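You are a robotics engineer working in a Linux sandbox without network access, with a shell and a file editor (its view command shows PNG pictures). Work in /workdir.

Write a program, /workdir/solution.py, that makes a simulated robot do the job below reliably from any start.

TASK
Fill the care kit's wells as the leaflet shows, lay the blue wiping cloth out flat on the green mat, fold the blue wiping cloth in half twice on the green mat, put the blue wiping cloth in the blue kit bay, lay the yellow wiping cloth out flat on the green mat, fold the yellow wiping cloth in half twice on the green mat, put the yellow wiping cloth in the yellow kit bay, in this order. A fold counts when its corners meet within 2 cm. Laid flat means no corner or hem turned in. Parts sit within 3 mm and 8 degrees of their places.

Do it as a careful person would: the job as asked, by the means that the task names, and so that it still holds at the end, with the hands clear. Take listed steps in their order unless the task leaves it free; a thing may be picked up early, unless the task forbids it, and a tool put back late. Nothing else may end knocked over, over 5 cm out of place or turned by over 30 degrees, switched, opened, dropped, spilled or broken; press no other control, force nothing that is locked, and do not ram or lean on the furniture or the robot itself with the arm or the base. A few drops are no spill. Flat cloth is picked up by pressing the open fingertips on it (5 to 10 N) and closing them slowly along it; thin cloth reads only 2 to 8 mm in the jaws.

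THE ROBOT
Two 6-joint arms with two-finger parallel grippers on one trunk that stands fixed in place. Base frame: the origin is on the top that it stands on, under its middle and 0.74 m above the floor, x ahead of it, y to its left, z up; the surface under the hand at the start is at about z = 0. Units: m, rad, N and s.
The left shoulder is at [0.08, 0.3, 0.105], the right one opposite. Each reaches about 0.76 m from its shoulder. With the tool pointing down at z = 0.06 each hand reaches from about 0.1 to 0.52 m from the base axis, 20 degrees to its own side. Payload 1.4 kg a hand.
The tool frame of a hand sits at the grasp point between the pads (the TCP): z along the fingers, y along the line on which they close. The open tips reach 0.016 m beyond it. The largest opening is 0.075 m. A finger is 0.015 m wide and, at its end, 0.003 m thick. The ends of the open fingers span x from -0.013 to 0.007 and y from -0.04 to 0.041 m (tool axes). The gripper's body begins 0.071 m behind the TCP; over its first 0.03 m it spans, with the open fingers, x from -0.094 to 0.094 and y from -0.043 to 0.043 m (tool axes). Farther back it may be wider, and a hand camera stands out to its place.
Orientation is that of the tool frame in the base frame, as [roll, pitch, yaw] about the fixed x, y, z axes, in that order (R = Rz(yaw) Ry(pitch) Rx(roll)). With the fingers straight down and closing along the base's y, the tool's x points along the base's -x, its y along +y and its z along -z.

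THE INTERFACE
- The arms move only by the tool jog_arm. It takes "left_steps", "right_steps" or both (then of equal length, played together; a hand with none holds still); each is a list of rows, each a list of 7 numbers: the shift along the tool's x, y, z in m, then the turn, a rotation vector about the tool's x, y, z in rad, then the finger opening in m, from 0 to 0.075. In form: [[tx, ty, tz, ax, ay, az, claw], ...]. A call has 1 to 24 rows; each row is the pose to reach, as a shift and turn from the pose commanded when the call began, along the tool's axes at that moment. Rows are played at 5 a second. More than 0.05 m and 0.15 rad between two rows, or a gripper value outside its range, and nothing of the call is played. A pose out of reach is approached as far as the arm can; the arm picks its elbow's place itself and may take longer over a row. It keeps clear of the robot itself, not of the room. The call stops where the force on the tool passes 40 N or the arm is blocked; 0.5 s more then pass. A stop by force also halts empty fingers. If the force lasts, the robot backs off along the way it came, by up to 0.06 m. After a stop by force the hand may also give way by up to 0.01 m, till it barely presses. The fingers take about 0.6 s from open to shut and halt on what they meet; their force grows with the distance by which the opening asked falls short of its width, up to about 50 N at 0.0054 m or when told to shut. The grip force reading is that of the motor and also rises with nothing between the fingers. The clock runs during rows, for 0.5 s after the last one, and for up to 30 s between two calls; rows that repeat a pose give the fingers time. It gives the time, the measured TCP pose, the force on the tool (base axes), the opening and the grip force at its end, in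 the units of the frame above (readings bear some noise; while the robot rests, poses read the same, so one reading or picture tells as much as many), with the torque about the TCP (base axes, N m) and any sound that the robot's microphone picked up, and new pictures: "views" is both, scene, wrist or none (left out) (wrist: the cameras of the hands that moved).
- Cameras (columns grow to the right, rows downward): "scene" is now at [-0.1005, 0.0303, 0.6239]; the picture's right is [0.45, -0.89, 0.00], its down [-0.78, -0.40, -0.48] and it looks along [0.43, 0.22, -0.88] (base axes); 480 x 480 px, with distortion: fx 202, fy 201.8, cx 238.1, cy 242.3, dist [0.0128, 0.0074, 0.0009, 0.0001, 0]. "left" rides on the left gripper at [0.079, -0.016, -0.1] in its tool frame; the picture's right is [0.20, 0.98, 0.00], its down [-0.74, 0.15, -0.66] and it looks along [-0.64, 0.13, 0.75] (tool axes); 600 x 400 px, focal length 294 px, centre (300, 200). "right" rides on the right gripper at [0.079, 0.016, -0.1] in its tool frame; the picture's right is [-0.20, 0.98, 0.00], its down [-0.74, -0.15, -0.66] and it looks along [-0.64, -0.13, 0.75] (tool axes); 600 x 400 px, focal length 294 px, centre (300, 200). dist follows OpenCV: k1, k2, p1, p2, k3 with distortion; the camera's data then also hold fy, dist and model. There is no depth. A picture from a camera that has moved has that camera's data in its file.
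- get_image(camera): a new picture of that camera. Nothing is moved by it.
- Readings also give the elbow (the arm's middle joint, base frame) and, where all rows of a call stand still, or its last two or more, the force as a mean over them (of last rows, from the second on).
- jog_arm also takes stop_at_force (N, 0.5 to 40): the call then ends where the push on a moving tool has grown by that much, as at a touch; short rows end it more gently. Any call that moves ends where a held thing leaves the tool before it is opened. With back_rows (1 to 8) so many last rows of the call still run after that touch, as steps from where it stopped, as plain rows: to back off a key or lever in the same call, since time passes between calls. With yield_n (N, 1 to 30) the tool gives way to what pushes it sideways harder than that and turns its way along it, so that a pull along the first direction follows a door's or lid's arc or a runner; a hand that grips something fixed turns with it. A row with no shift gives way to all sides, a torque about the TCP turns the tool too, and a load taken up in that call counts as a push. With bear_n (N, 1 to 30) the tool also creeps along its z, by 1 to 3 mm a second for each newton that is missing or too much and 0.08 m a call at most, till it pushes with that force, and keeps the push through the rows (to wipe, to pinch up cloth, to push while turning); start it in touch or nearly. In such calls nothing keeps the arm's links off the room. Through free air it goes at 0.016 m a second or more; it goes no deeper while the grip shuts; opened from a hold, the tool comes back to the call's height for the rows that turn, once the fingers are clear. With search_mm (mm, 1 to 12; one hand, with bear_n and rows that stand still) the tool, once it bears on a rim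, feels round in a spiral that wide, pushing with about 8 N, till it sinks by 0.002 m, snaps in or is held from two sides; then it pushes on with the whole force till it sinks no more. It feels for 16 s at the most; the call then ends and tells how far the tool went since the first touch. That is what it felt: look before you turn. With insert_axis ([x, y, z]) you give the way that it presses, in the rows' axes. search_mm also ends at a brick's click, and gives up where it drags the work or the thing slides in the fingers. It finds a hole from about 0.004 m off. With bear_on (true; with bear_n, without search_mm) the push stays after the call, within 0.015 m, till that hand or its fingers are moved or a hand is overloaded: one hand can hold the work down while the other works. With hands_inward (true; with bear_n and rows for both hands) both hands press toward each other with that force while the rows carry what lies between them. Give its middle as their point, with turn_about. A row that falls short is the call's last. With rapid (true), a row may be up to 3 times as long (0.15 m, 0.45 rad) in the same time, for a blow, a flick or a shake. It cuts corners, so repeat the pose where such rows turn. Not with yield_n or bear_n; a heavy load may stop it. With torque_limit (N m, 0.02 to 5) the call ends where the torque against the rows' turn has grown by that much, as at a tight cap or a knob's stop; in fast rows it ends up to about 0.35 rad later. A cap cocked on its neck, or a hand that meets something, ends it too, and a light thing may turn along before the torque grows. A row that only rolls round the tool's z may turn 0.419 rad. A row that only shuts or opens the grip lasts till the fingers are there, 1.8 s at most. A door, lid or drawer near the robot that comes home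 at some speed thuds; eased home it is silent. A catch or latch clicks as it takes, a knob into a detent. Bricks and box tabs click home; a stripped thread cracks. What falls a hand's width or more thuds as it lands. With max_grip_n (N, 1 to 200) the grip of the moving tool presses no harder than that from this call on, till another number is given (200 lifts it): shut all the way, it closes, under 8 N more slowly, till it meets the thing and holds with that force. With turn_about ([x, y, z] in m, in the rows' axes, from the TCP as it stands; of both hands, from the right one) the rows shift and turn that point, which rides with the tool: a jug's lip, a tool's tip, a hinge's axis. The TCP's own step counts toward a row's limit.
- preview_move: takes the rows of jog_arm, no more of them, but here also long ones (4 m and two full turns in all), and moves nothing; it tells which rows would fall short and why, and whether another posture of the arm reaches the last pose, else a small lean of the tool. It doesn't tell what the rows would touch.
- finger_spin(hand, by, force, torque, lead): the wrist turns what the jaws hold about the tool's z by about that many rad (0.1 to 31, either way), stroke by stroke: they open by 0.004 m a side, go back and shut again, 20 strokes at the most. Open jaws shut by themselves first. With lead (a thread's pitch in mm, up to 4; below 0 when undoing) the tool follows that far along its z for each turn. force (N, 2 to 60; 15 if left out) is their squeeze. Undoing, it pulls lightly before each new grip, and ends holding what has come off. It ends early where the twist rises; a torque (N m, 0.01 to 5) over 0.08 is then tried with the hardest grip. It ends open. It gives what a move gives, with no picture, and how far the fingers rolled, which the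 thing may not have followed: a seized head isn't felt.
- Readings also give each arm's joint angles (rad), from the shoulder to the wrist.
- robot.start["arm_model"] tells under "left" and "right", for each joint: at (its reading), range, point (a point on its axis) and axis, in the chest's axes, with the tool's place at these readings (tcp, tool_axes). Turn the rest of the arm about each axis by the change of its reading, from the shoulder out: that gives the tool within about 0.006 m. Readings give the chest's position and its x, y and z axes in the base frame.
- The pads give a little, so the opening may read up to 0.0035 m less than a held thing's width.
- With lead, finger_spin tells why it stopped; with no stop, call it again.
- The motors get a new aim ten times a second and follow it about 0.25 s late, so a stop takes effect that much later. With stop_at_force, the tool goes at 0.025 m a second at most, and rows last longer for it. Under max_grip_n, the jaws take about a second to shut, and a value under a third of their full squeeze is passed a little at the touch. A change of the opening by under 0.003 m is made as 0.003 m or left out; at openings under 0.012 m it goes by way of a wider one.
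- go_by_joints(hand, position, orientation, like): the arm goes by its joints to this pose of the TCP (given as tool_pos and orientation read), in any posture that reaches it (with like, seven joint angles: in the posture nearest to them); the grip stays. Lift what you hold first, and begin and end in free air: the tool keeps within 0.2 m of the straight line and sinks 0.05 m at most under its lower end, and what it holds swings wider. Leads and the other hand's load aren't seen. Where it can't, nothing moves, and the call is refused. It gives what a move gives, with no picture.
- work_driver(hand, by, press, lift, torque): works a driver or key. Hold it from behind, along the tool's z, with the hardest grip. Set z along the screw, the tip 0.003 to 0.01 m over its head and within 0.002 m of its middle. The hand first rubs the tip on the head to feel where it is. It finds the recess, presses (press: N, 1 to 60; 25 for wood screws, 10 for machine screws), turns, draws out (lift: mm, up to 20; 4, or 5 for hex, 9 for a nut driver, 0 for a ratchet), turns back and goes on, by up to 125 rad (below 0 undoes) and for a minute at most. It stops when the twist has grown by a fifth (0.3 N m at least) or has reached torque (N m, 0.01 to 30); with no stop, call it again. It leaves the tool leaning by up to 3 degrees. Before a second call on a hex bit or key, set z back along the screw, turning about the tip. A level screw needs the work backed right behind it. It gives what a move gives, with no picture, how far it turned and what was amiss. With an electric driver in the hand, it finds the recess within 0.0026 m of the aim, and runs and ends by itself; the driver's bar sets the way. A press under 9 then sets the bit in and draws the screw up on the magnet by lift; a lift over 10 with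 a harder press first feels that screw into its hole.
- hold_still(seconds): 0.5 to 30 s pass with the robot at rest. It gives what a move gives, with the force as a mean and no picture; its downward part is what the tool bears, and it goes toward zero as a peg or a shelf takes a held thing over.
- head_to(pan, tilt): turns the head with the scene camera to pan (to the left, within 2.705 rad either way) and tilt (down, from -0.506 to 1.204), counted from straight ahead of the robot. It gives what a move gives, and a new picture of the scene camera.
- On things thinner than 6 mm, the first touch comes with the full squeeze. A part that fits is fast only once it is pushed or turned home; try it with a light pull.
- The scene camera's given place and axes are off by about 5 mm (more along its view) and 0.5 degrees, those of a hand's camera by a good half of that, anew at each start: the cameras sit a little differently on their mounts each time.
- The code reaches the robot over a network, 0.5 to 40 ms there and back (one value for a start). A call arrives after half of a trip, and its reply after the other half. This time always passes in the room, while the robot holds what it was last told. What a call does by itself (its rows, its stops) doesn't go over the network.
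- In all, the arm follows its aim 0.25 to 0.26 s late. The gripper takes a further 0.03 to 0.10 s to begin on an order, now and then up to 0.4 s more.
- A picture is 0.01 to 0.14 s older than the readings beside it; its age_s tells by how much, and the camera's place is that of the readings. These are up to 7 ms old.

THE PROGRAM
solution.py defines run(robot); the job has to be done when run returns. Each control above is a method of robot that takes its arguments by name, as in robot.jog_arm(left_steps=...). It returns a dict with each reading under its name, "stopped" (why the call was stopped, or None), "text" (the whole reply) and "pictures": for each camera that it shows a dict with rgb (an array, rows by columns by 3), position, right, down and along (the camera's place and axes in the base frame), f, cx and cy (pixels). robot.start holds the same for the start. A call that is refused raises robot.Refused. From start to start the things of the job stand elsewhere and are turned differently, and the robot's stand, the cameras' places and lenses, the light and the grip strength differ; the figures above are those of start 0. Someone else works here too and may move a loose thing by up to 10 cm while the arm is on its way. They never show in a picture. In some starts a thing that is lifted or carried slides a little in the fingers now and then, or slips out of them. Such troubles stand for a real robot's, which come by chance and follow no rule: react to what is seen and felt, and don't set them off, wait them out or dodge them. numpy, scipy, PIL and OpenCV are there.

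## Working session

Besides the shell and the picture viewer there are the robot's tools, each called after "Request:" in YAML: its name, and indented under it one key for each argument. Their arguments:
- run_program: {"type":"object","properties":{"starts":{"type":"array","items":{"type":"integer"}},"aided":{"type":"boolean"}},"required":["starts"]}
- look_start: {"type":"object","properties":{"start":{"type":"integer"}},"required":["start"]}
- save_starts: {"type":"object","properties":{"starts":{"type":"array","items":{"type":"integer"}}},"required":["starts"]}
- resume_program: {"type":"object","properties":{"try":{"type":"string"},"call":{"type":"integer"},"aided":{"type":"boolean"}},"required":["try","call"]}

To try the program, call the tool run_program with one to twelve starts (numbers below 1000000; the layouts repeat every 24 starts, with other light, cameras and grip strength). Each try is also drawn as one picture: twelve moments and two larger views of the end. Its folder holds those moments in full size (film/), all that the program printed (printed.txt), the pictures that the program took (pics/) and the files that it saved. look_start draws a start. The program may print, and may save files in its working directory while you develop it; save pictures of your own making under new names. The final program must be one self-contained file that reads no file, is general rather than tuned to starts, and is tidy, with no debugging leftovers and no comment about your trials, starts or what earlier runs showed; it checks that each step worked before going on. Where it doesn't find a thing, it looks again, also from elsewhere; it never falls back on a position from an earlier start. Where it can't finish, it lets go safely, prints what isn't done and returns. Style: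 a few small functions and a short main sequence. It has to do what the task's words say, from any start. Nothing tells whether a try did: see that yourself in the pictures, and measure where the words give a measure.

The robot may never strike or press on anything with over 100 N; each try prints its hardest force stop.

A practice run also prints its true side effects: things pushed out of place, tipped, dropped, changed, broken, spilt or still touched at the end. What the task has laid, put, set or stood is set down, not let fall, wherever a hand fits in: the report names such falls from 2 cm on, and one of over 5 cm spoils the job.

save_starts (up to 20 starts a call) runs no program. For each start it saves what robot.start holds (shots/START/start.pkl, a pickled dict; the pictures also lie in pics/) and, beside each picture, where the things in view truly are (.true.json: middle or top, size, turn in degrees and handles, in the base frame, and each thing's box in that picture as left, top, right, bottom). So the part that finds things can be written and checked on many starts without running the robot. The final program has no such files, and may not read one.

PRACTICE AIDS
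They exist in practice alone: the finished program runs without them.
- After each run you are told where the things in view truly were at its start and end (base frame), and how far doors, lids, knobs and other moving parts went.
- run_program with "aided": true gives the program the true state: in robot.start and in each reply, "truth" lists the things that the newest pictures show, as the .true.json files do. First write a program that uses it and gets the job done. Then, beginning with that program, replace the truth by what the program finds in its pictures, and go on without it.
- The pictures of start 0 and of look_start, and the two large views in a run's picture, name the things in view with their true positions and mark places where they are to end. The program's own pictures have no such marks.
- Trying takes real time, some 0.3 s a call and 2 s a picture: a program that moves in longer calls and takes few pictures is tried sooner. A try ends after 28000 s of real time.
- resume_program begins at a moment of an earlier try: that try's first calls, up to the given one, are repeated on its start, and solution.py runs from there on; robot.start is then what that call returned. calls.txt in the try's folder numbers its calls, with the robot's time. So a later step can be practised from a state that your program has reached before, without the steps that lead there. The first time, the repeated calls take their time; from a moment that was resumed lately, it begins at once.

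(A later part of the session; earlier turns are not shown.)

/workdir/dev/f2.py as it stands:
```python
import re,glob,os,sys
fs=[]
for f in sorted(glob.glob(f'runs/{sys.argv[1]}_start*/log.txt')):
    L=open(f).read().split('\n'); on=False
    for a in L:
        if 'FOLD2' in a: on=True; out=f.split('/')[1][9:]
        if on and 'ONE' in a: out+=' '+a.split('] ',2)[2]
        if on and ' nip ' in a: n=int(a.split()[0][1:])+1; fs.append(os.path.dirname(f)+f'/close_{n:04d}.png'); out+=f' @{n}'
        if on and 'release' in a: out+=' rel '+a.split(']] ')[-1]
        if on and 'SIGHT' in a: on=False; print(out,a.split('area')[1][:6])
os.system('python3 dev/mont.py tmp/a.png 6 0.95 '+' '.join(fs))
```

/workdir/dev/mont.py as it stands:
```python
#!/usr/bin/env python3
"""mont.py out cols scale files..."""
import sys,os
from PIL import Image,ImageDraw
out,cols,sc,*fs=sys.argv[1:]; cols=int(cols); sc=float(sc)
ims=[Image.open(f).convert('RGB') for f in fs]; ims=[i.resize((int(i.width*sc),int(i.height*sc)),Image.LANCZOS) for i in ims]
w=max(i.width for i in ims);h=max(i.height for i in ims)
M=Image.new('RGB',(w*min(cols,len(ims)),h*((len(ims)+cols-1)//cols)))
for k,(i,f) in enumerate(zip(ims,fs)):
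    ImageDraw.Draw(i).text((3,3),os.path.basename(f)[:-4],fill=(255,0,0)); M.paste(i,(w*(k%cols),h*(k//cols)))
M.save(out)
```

```bash
cd /workdir; cat dev/x_batch.py | head -5; ls dev; cat dev/build.sh; python3 dev/corners.py 071 | head -70
```

```text
_before('slide_out', lambda rig, p, i, b: print('  SLIDE', _mm(p[:2]), i.round(1), round(b * 1000)))
_before('even_up', lambda rig, c, box, i, lower, **k: print('  LOWER', i, _mm(lower[:2])))
_before('fold_along', lambda rig, box, left, right: print('  LOWERS', _mm(left[:2]), _mm(right[:2])))
_before('lay_by_one', lambda *a: print('  LAYONE'))
_before('check_near_corners', lambda *a: print('  NEARCHECK'))
accepted.py
arms.py
bays.py
body1.py
body2.py
body3.py
body4.py
build.sh
cal0.py
cal1.py
cal2.py
corners.py
crops.py
dry.py
e1.py
e2.py
e3.py
e4.py
f2.py
fall1.py
firsts.py
folds.py
held1.py
kin0.py
lay0.py
lay1.py
lays.py
limit
log.py
log_cloth.py
log_main.py
log_parts.py
m_body.py
m_c1.py
m_c10.py
m_c11.py
m_c12.py
m_c13.py
m_c2.py
m_c3.py
m_c4.py
m_c5.py
m_c6.py
m_c7.py
m_c8.py
m_c9.py
m_d1.py
m_d2.py
m_dry.py
m_dry2.py
m_dry3.py
m_f1.py
m_g1.py
m_g2.py
m_g3.py
m_g4.py
m_g5.py
m_g6.py
m_g7.py
m_stiff.py
meas.py
mont.py
moves.py
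new.sh
off.py
outl.py
pics.py
plays.py
pv.py
quiet.py
rejected.py
see.sh
spreads.py
stage.py
tex.py
tex2.py
tips.py
tops.sh
viz.py
x_batch.py
#!/bin/bash
# build.sh [main file] : dev build with logging
cd /workdir; cat src/core.py src/parts.py $(ls src/cloth.py 2>/dev/null) ${1:-src/main.py} dev/log.py dev/log_parts.py dev/log_cloth.py dev/log_main.py $2 > solution.py; python3 -c "import solution"
start56 B H  0,  8, 0   7, 10,14 | H -1,  6, 1   4, 13,13 | Q -1,  9,-2  -1, 10, 0  -8,  2,19 | Q -2,  8,-2  -1,  9, 0  -5,  4,15 | B -3,  5, 0  -2,  6, 1  -5,  1,14
start56 Y H -5, -2, 6  -6, -6, 5 | H  6, -6, 3  -3, -7, 1 | Q  6, -4, 2   0,  8, 8   2, 13, 8 | Q  6, -4, 2  -2,  7, 6   1, 13, 4 | B  1, -4, 4  -2,  7, 7  -2, 10, 6
start57 B H  0, -2, 2   8,  7, 0 | H -1, -2, 2   5,  5, 1 | Q -1,  0, 2   0,  6, 5   1,  1, 6 | Q -1,  0, 2   2,  6, 4   5,  2, 4 | B -1,  0, 2   1,  2, 5   2, -1, 6
start57 Y H  3, -1,15  -9, 20,14 | H  5, -1, 0   2, 15,13 | Q  3,  4, 1   6,  3, 1   3,  5,15 | Q  3,  5, 1   7,  3, 1   5,  6, 6 | B  0,  1, 2   4, -1,10   4, -1,14
start58 B H  2, -1, 2 -22, 19,17 | H  2, -2, 3   0, 17,12 | Q  1,  0, 1  11,-16, 0   4,-10,20 | Q  1,  1, 1  12,-17, 0   4, -7, 9 | B -1,  0, 2   5,-25, 2  -3,-16,11
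start58 Y H -7,  2, 0   8, 10,11 | H  2, -2, 1  13, 13, 6 | Q  3, -2, 1  -1,  2, 2  -9, -6, 8 | Q  3, -2, 1   4,  3, 1  -6, -4, 6 | B  0, -4, 8   2, -1,13  -1, -5,11
start59 B H-20, -6,13   9,  9,10 | H-11,  1,11   6,  8, 6 | Q-11,  9, 6   1, 13, 7  -6,  8,16 | Q -9,  9, 2   1, 12, 4  -1,  8,11 | B -9,  9,-4  -3,  9,-1  -5,  5, 5
start59 Y H-15, -9,11  15,  9,17 | H  0, -4, 7  17,  2, 5 | Q  1,  0, 5   2,  6, 9 -15,-21,15 | Q  1,  0, 3   5,  7, 7   0, -6,18 | B  0,  1, 3   2,  6, 6  -1, -7,19
start60 B H -5,-14, 3   5, -6,-16 | H -1, -7, 4  -4,-12, 1 | Q  1,  1, 2  -6,  9, 9  -3, 12, 6 | Q -1,  1, 2  -7,  6, 3  -6, 11, 1 | B -1, -1, 1  -1,  5, 4  -3,  9, 0
start60 Y H  5,  5, 3  -4, 13, 7 | H  7, -2, 1  -5, 12, 2 | Q  1,  9, 1  -4,  0,19  -9, -9,27
start61 B H  2, -8, 5  -8,  6,10
start62 B H-12, -5, 7  -9, -4, 1 | H -6,  1, 7  -1, -9, 6 | Q -4,  6, 7   4, -2,15   1,  1,17 | Q -4,  6, 8   8, -1, 9   4,  4,12 | B -6,  5, 8   4, -3, 9   2,  1,11
start62 Y H -1, -3, 6   5,  4,13 | H -4, -2, 2   5, 12, 5 | Q -1, -4, 2   3,  3,16   2,-10,15 | Q -2, -4, 2   5,  7, 2   6, -5,12 | B -2, -6, 2   6,  3, 4   7, -9,13
start63 B H -1,-19,-4 -13, 20,24 | H -3, -1, 0  10, 33,15 | Q -5,  0, 1  21, -9, 1  -3,-27,31
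start64 B H-11,-22,24  11,  9, 0 | H 11,-13,15   6, 12, 0 | Q 10, -2,13  10,-17,17   7,-19,17 | Q 10,  3, 8   9,-10,12   8,-10,14 | B -1, -1, 6  -1,-14, 6   1,-19, 6
start64 Y H  7,-13,22   3, 16, 8 | H -5, -4,17  11, 11, 6 | Q  3, -2,16  10, -3,16   1, -5,20 | Q 10,  2, 7  13,  0, 6   5, -2,11 | B  9, -2, 7  10, -5, 7   5, -6,12
start65 B H  4, -1, 1   5, -1,19 | H  7,  0, 2  14,  9, 4 | Q  7, -2, 0   8,  2, 2   6,-17,19 | Q  7, -2, 0   9,  1, 2  12, -9,14 | B 10,  0, 1  -2, -6, 0   1,-20,11
start65 Y H -4,  1,-1   1, -2,20 | H -2,  1, 1  13, -1,17 | Q -1,  2, 1   1, 17, 5 -13,-13,17 | Q -2,  3, 1   1, 16, 0  -4,  5,19 | B -3,  2, 1  -3, 12, 1  -7,  0,21
start66 B H-12, -4, 1  -8, -5,-6 | H  3, -6, 0 -13, -4, 4 | Q  2, -4, 1 -11, -1, 6  -2,  9, 0 | Q  2, -5, 1   8,  0, 2   1,  8, 0 | B  0, -3, 2   7, -5, 6   0,  5, 5
start66 Y H  2,  6,-1   0,  8,13 | H -3,  8, 2   7, 18, 1 | Q -1,  6, 0   6,  7, 3  -1, 11, 9 | Q -1,  6,-1   6,  7, 2   4, 11, 7 | B  3,  2, 2  -1,  5, 8  -2,  4,15
(0, 'half') median [[-1.0, -2.5, 3.0], [2.0, 8.5, 10.5]] sd [[6.0, 6.0, 4.0], [10.0, 9.0, 9.0]]
(1, 'half') median [[-1.0, -2.0, 2.0], [5.0, 11.0, 5.0]] sd [[4.0, 3.0, 1.0], [9.0, 9.0, 6.0]]
(2, 'quarter') median [[1.0, 0.0, 1.0], [2.0, 3.0, 6.0], [-1.0, -5.0, 16.0]] sd [[3.0, 3.0, 1.0], [6.0, 7.0, 6.0], [6.0, 15.0, 6.0]]
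(3, 'quarter') median [[1.0, 1.0, 2.0], [5.0, 6.0, 2.0], [4.0, 4.0, 11.0]] sd [[4.0, 4.0, 1.0], [6.0, 4.0, 3.0], [4.0, 10.0, 6.0]]
(4, 'bay') median [[-1.0, 0.0, 2.0], [1.0, 2.0, 6.0], [-1.0, -1.0, 11.0]] sd [[1.0, 3.0, 1.0], [4.0, 7.0, 3.0], [3.0, 9.0, 6.0]]
```

```bash
cd /workdir; python3 dev/f2.py 071 | head -70
```

```text
56 inner off [2, 2, 3] z out/in [[0.9, 2.6], [1.3, 2.5], [4.5, 4.8]] w 0.0034 @583 rel [0.0031]  0.26 
56 inner off [1, 1, 2] z out/in [[0.7, 2.2], [1.5, 2.7], [2.5, 3.2]] w 0.0089 @891 rel [0.0076]  0.26 
56 inner off [3, 2, 2] z out/in [[0.8, 2.5], [1.6, 2.9], [2.4, 3.0]] w 0.0072 @1192 rel [0.0059]  0.25 
57 inner off [2, 2, 1] z out/in [[0.7, 2.3], [0.9, 2.1], [1.5, 1.8]] w 0.0036 @501 rel [0.0034]  0.27 
57 inner off [3, 3, 0] z out/in [[1.0, 2.8], [1.5, 2.7], [2.2, 2.4]] w 0.0032 @764 rel [0.0032]  0.26 
58 inner off [3, 3, -2] z out/in [[1.8, 3.5], [1.9, 3.1], [2.8, 3.1]] w 0.0042 @593 rel [0.0035]  0.26 
58 inner off [3, 2, -4] z out/in [[1.3, 2.9], [2.0, 3.3], [3.2, 3.4]] w 0.0024 @917 rel [0.0024]  0.26 
59 inner off [3, 2, 2] z out/in [[1.1, 2.7], [1.8, 3.0], [2.4, 2.7]] w 0.0034 @505 rel [0.0034]  0.26 
59 inner off [2, 1, 0] z out/in [[1.3, 2.9], [1.8, 3.0], [3.1, 3.5]] w 0.0052 @867 rel [0.0027]  0.26 
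60 inner off [2, 5, 1] z out/in [[0.4, 2.1], [0.6, 1.9], [1.9, 2.3]] w 0.0044 @357 rel [0.0034]  0.25 
60 inner off [4, 2, 2] z out/in [[-0.1, 1.5], [0.5, 1.6], [1.4, 1.9]] w 0.0061 @696 rel [0.004]  0.26 
60 inner off [2, 3, 4] z out/in [[-0.1, 1.5], [1.2, 2.5], [0.9, 1.6]] w 0.0084 @1010 rel [0.0025]  0.25 
61 inner off [2, 2, -1] z out/in [[0.9, 2.6], [1.5, 2.7], [2.3, 2.5]] w 0.0028 @477 rel [0.0028]  0.26 
61 inner off [3, 1, 1] z out/in [[0.8, 2.4], [1.5, 2.6], [1.8, 2.5]] w 0.0087 @1036 rel [0.0087]  0.26 
62 inner off [3, 2, 2] z out/in [[0.7, 2.3], [0.7, 1.9], [2.0, 2.3]] w 0.0037 @573 rel [0.0036]  0.26 
62 inner off [2, 1, 1] z out/in [[0.6, 2.3], [1.1, 2.3], [1.9, 2.3]] w 0.0049 @885 rel [0.0027]  0.26 
62 inner off [2, 1, -4] z out/in [[0.9, 2.5], [1.6, 2.8], [2.2, 2.5]] w 0.0048 @1160 rel [0.0026]  0.27 
63 inner off [1, 0, 1] z out/in [[1.3, 2.9], [1.3, 2.4], [1.8, 2.5]] w 0.0087 @394 rel [0.0084]  0.31 
63 inner off [2, 1, -2] z out/in [[1.0, 2.6], [1.3, 2.6], [2.5, 2.7]] w 0.0043 @736 rel [0.0038]  0.27 
63 inner off [1, 0, 0] z out/in [[1.2, 2.8], [1.5, 2.6], [2.6, 2.8]] w 0.0029 @1238 rel [0.0026]  0.26 
64 inner off [2, 1, -6] z out/in [[0.3, 1.9], [0.6, 1.8], [2.1, 2.3]] w 0.005 @429 rel [0.0026]  0.26 
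64 inner off [1, 1, -6] z out/in [[1.0, 2.4], [1.3, 2.5], [2.3, 2.6]] w 0.0046 @851 rel [0.0023]  0.27 
64 inner off [1, 0, 0] z out/in [[0.8, 2.2], [0.7, 1.8], [2.3, 2.6]] w 0.0033 @1195 rel [0.0033]  0.25 
65 inner off [3, 1, -1] z out/in [[0.5, 2.2], [1.6, 2.8], [2.4, 2.7]] w 0.0036 @462 rel [0.0034]  0.27 
65 inner off [4, 3, -3] z out/in [[0.2, 2.1], [0.8, 2.1], [2.1, 2.3]] w 0.0034 @1219 rel [0.0032]  0.25 
66 inner off [2, 1, 1] z out/in [[0.5, 2.1], [0.6, 1.8], [1.7, 2.1]] w 0.0046 @362 rel [0.0026]  0.26 
66 inner off [0, -1, -2] z out/in [[0.8, 2.3], [1.5, 2.6], [2.2, 2.4]] w 0.0029 @596 rel [0.0026]  0.26 
66 inner off [1, 0, -3] z out/in [[0.8, 2.4], [1.9, 3.1], [2.7, 3.2]] w 0.0075 @856 rel [0.0026]  0.26 
  File "/workdir/dev/mont.py", line 6, in <module>
    ims=[Image.open(f).convert('RGB') for f in fs]; ims=[i.resize((int(i.width*sc),int(i.height*sc)),Image.LANCZOS) for i in ims]
         ~~~~~~~~~~^^^
    fp = builtins.open(filename, "rb")
FileNotFoundError: [Errno 2] No such file or directory: 'runs/071_start56/close_0583.png'
```

```bash
cd /workdir; ls runs/071_start55 | head -20; grep -A1 SIGHT runs/071_start55/log.txt | cut -c1-170 | sed -n 1,110p
```

```text
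calls.txt
dev.pkl
film
film.png
log.txt
pics
printed.txt
solution.py
top_0217.png
top_0265.png
top_0281.png
top_0300.png
top_0348.png
top_0366.png
top_0398.png
top_0435.png
top_0483.png
top_0511.png
top_0553.png
top_0587.png
[217 307s] SIGHT v 55 area 0.23 stray 50.9
[217 307s]   truth [[428, -158, 24], [371, -81, 1], [280, 72, 3], [415, -138, 39]] sides [99, 178, 252, 28] open 0.25 top 0.06 
--
[265 377s] SIGHT v 62 area 0.43 stray 22.6 [[172, -8], [372, 139], [317, 248], [222, 382]] [248, 122, 164, 393]
[265 377s]   truth [[221, 7, 21], [359, 140, 16], [238, 365, 17], [374, 127, 3]] sides [192, 255, 274, 196] open 0.44 top 0.026 
--
[281 397s] SIGHT v 66 area 0.42 stray 28.1 [[167, -9], [372, 138], [319, 245], [225, 378]] [252, 120, 162, 391]
[281 397s]   truth [[219, 7, 21], [325, 168, 9], [238, 365, 17], [374, 127, 3]] sides [193, 216, 274, 197] open 0.44 top 0.029 
--
[300 441s] SIGHT v 69 area 0.95 stray 11.5 [[175, 115], [474, 78], [493, 379], [214, 384]] [301, 302, 279, 272]
[300 441s]   truth [[470, 79, 3], [486, 373, 8], [200, 382, 3], [189, 134, 14]] sides [294, 286, 248, 287] open 0.95 top 0.018 
--
[348 501s] SIGHT v 73 area 0.95 stray 9.5 [[178, 115], [472, 81], [491, 379], [213, 391]] [296, 298, 278, 278]
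[348 501s]   truth [[469, 85, 3], [484, 373, 8], [200, 379, 3], [179, 127, 14]] sides [288, 284, 253, 293] open 0.94 top 0.018 
--
[366 525s] SIGHT v 77 area 0.95 stray 10.2 [[179, 115], [471, 81], [490, 379], [211, 393]] [294, 298, 279, 279]
[366 525s]   truth [[469, 85, 3], [484, 373, 8], [200, 379, 3], [179, 128, 14]] sides [288, 284, 252, 293] open 0.94 top 0.018 
--
[398 588s] SIGHT v 83 area 0.94 stray 10.1 [[194, 123], [457, 76], [508, 378], [205, 396]] [267, 306, 303, 274]
[398 588s]   truth [[191, 144, 3], [216, 383, 14], [499, 364, 18], [456, 80, 3]] sides [241, 284, 288, 273] open 0.93 top 0.024 
--
[435 642s] SIGHT v 86 area 0.93 stray 15.2 [[187, 120], [459, 74], [506, 370], [218, 401]] [275, 300, 290, 282]
[435 642s]   truth [[191, 144, 3], [228, 388, 13], [497, 367, 11], [455, 89, 3]] sides [247, 270, 281, 270] open 0.93 top 0.023 
--
[483 704s] SIGHT v 90 area 0.95 stray 11.0 [[182, 120], [461, 74], [502, 370], [217, 400]] [283, 299, 287, 282]
[483 704s]   truth [[174, 136, 3], [222, 396, 11], [502, 368, 9], [456, 86, 3]] sides [265, 281, 286, 286] open 0.94 top 0.015 
--
[511 738s] SIGHT v 94 area 0.94 stray 13.2 [[182, 120], [463, 74], [497, 371], [215, 400]] [284, 299, 283, 281]
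[511 738s]   truth [[174, 137, 4], [222, 396, 11], [502, 368, 9], [456, 87, 3]] sides [264, 281, 285, 286] open 0.94 top 0.016 
--
[553 806s] SIGHT v 99 area 0.96 stray 23.3 [[166, 98], [464, 93], [487, 377], [202, 390]] [299, 286, 285, 294]
[553 806s]   truth [[455, 102, 3], [471, 365, 3], [188, 386, 6], [180, 125, 17]] sides [264, 284, 261, 276] open 0.94 top 0.021 
--
[587 851s] SIGHT v 101 area 0.96 stray 13.3 [[169, 102], [461, 86], [483, 372], [201, 394]] [293, 287, 284, 294]
[587 851s]   truth [[460, 97, 3], [477, 367, 3], [188, 386, 5], [175, 113, 17]] sides [271, 290, 274, 286] open 0.94 top 0.017 
--
[631 909s] SIGHT v 103 area 0.95 stray 12.8 [[169, 98], [462, 90], [483, 372], [200, 393]] [292, 283, 283, 297]
[631 909s]   truth [[455, 86, 4], [478, 368, 3], [188, 386, 5], [175, 111, 16]] sides [283, 291, 276, 281] open 0.94 top 0.018 
--
[653 954s] SIGHT v 108 area 0.94 stray 15.0 [[183, 105], [467, 87], [490, 387], [204, 383]] [285, 301, 287, 279]
[653 954s]   truth [[188, 132, 16], [210, 370, 16], [482, 382, 3], [466, 99, 3]] sides [239, 273, 284, 280] open 0.93 top 0.02 
--
[691 1005s] SIGHT v 112 area 0.96 stray 10.9 [[183, 97], [469, 88], [490, 384], [202, 383]] [287, 296, 288, 286]
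[691 1005s]   truth [[180, 109, 14], [210, 370, 16], [484, 376, 3], [456, 99, 3]] sides [263, 274, 279, 276] open 0.94 top 0.016 
--
[729 1054s] SIGHT v 116 area 0.96 stray 14.6 [[184, 98], [471, 87], [486, 385], [197, 383]] [288, 298, 289, 285]
[729 1054s]   truth [[180, 109, 14], [202, 378, 11], [483, 376, 3], [455, 99, 3]] sides [270, 281, 279, 275] open 0.94 top 0.015 
--
[754 1097s] SIGHT v 121 area 0.97 stray 17.7 [[193, 108], [472, 77], [505, 376], [225, 399]] [281, 301, 280, 292]
[754 1097s]   truth [[177, 119, 11], [214, 389, 15], [501, 371, 3], [468, 86, 3]] sides [273, 288, 287, 293] open 0.95 top 0.017 
--
[772 1116s] SIGHT v 125 area 0.96 stray 18.9 [[196, 106], [471, 78], [505, 374], [221, 399]] [277, 298, 285, 294]
[772 1116s]   truth [[178, 119, 10], [214, 389, 15], [501, 371, 3], [467, 79, 3]] sides [273, 288, 294, 292] open 0.95 top 0.017 
--
[790 1136s] SIGHT v 129 area 0.96 stray 17.6 [[194, 107], [472, 78], [505, 373], [226, 400]] [279, 297, 280, 295]
[790 1136s]   truth [[178, 119, 10], [214, 389, 15], [501, 370, 3], [467, 79, 3]] sides [273, 288, 293, 292] open 0.95 top 0.017 
--
[811 1171s] SIGHT v 132 area 1.02 stray 11.6 [[182, 98], [478, 58], [522, 352], [222, 392]] [299, 297, 303, 297]
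[811 1171s]   truth [[476, 62, 2], [514, 347, 3], [221, 394, 3], [195, 111, 11]] sides [288, 297, 284, 285] open 1.0 top 0.013 
--
[842 1232s] SIGHT v 136 area 0.98 stray 13.8 [[185, 108], [464, 60], [512, 360], [213, 391]] [283, 304, 300, 285]
[842 1232s]   truth [[198, 124, 7], [222, 378, 14], [510, 355, 5], [460, 70, 3]] sides [255, 289, 290, 267] open 0.97 top 0.018 
--
[875 1284s] SIGHT v 141 area 0.98 stray 19.1 [[183, 103], [480, 96], [492, 389], [196, 390]] [297, 293, 296, 288]
[875 1284s]   truth [[463, 118, 8], [482, 381, 3], [200, 396, 3], [195, 117, 12]] sides [264, 282, 279, 268] open 0.96 top 0.018 
--
[919 1344s] SIGHT v 143 area 0.98 stray 16.3 [[183, 101], [479, 97], [491, 385], [196, 394]] [296, 289, 295, 293]
[919 1344s]   truth [[463, 117, 6], [482, 381, 3], [199, 396, 3], [187, 107, 13]] sides [265, 283, 289, 276] open 0.96 top 0.016 
--
[953 1392s] SIGHT v 145 area 0.98 stray 18.1 [[183, 101], [479, 97], [492, 384], [196, 397]] [296, 287, 296, 296]
[953 1392s]   truth [[462, 117, 7], [482, 381, 3], [199, 396, 3], [187, 107, 12]] sides [265, 283, 289, 275] open 0.96 top 0.016 
--
[986 1446s] SIGHT v 150 area 0.94 stray 32.8
[986 1446s]   truth [[461, 119, 8], [498, 381, 3], [210, 397, 3], [187, 123, 15]] sides [265, 289, 275, 274] open 0.93 top 0.029 
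--
[1018 1509s] SIGHT v 155 area 0.95 stray 21.9 [[165, 109], [434, 48], [496, 341], [200, 389]] [275, 299, 300, 283]
[1018 1509s]   truth [[180, 128, 8], [208, 372, 10], [490, 339, 6], [429, 59, 1]] sides [246, 284, 286, 258] open 0.95 top 0.022 
--
[1042 1551s] SIGHT v 160 area 0.99 stray 18.9 [[179, 100], [472, 78], [508, 365], [209, 396]] [293, 289, 301, 298]
[1042 1551s]   truth [[454, 103, 12], [499, 360, 3], [212, 394, 10], [202, 119, 13]] sides [261, 289, 275, 253] open 0.97 top 0.018 
--
[1080 1601s] SIGHT v 164 area 1.0 stray 18.0 [[179, 101], [473, 74], [506, 365], [209, 396]] [296, 292, 299, 296]
[1080 1601s]   truth [[456, 98, 7], [498, 362, 3], [212, 394, 10], [188, 111, 19]] sides [266, 288, 284, 269] open 0.98 top 0.019 
--
[1118 1653s] SIGHT v 168 area 0.99 stray 12.5 [[181, 101], [474, 76], [506, 364], [207, 396]] [294, 290, 300, 296]
[1118 1653s]   truth [[458, 95, 6], [494, 360, 3], [212, 394, 10], [191, 110, 19]] sides [266, 284, 285, 268] open 0.98 top 0.019 
--
[1140 1703s] SIGHT v 173 area 0.97 stray 19.2 [[185, 394], [185, 108], [476, 109], [468, 413]] [287, 291, 305, 284]
[1140 1703s]   truth [[202, 130, 12], [194, 383, 21], [464, 407, 4], [472, 116, 3]] sides [253, 272, 291, 271] open 0.96 top 0.021 
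--
[1188 1766s] SIGHT v 177 area 0.96 stray 14.8 [[185, 394], [173, 105], [468, 108], [460, 411]] [290, 295, 303, 276]
[1188 1766s]   truth [[188, 123, 9], [195, 367, 24], [456, 402, 5], [464, 111, 3]] sides [245, 264, 291, 276] open 0.95 top 0.027 
--
[1222 1814s] SIGHT v 179 area 0.96 stray 14.6 [[180, 390], [166, 102], [460, 103], [459, 403]] [288, 294, 301, 280]
[1222 1814s]   truth [[181, 120, 8], [191, 362, 24], [453, 397, 5], [454, 106, 3]] sides [243, 265, 291, 273] open 0.94 top 0.026 
--
[1254 1873s] SIGHT v 184 area 0.98 stray 19.2 [[179, 108], [465, 89], [495, 385], [195, 398]] [286, 297, 300, 291]
[1254 1873s]   truth [[451, 113, 10], [483, 377, 3], [198, 402, 9], [195, 132, 13]] sides [265, 286, 270, 257] open 0.96 top 0.02 
--
[1298 1933s] SIGHT v 186 area 0.98 stray 14.1 [[178, 108], [467, 89], [488, 377], [195, 406]] [289, 289, 294, 298]
[1298 1933s]   truth [[453, 107, 5], [482, 372, 3], [197, 401, 8], [187, 120, 20]] sides [266, 287, 281, 267] open 0.96 top 0.02 
--
[1332 1981s] SIGHT v 188 area 0.97 stray 15.2 [[178, 108], [468, 89], [487, 379], [196, 402]] [291, 291, 292, 295]
[1332 1981s]   truth [[453, 107, 5], [481, 372, 3], [197, 401, 8], [187, 119, 20]] sides [265, 286, 282, 267] open 0.96 top 0.02 
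--
[1354 2031s] SIGHT v 193 area 0.94 stray 20.2 [[178, 107], [456, 79], [484, 381], [200, 392]] [280, 303, 284, 285]
[1354 2031s]   truth [[192, 134, 13], [209, 378, 19], [480, 375, 5], [452, 87, 3]] sides [245, 271, 289, 264] open 0.93 top 0.019 
--
[1388 2079s] SIGHT v 195 area 0.95 stray 11.4 [[167, 110], [450, 77], [484, 379], [205, 392]] [285, 303, 280, 284]
[1388 2079s]   truth [[179, 128, 8], [209, 378, 19], [478, 373, 6], [446, 80, 3]] sides [252, 269, 295, 271] open 0.94 top 0.019 
```

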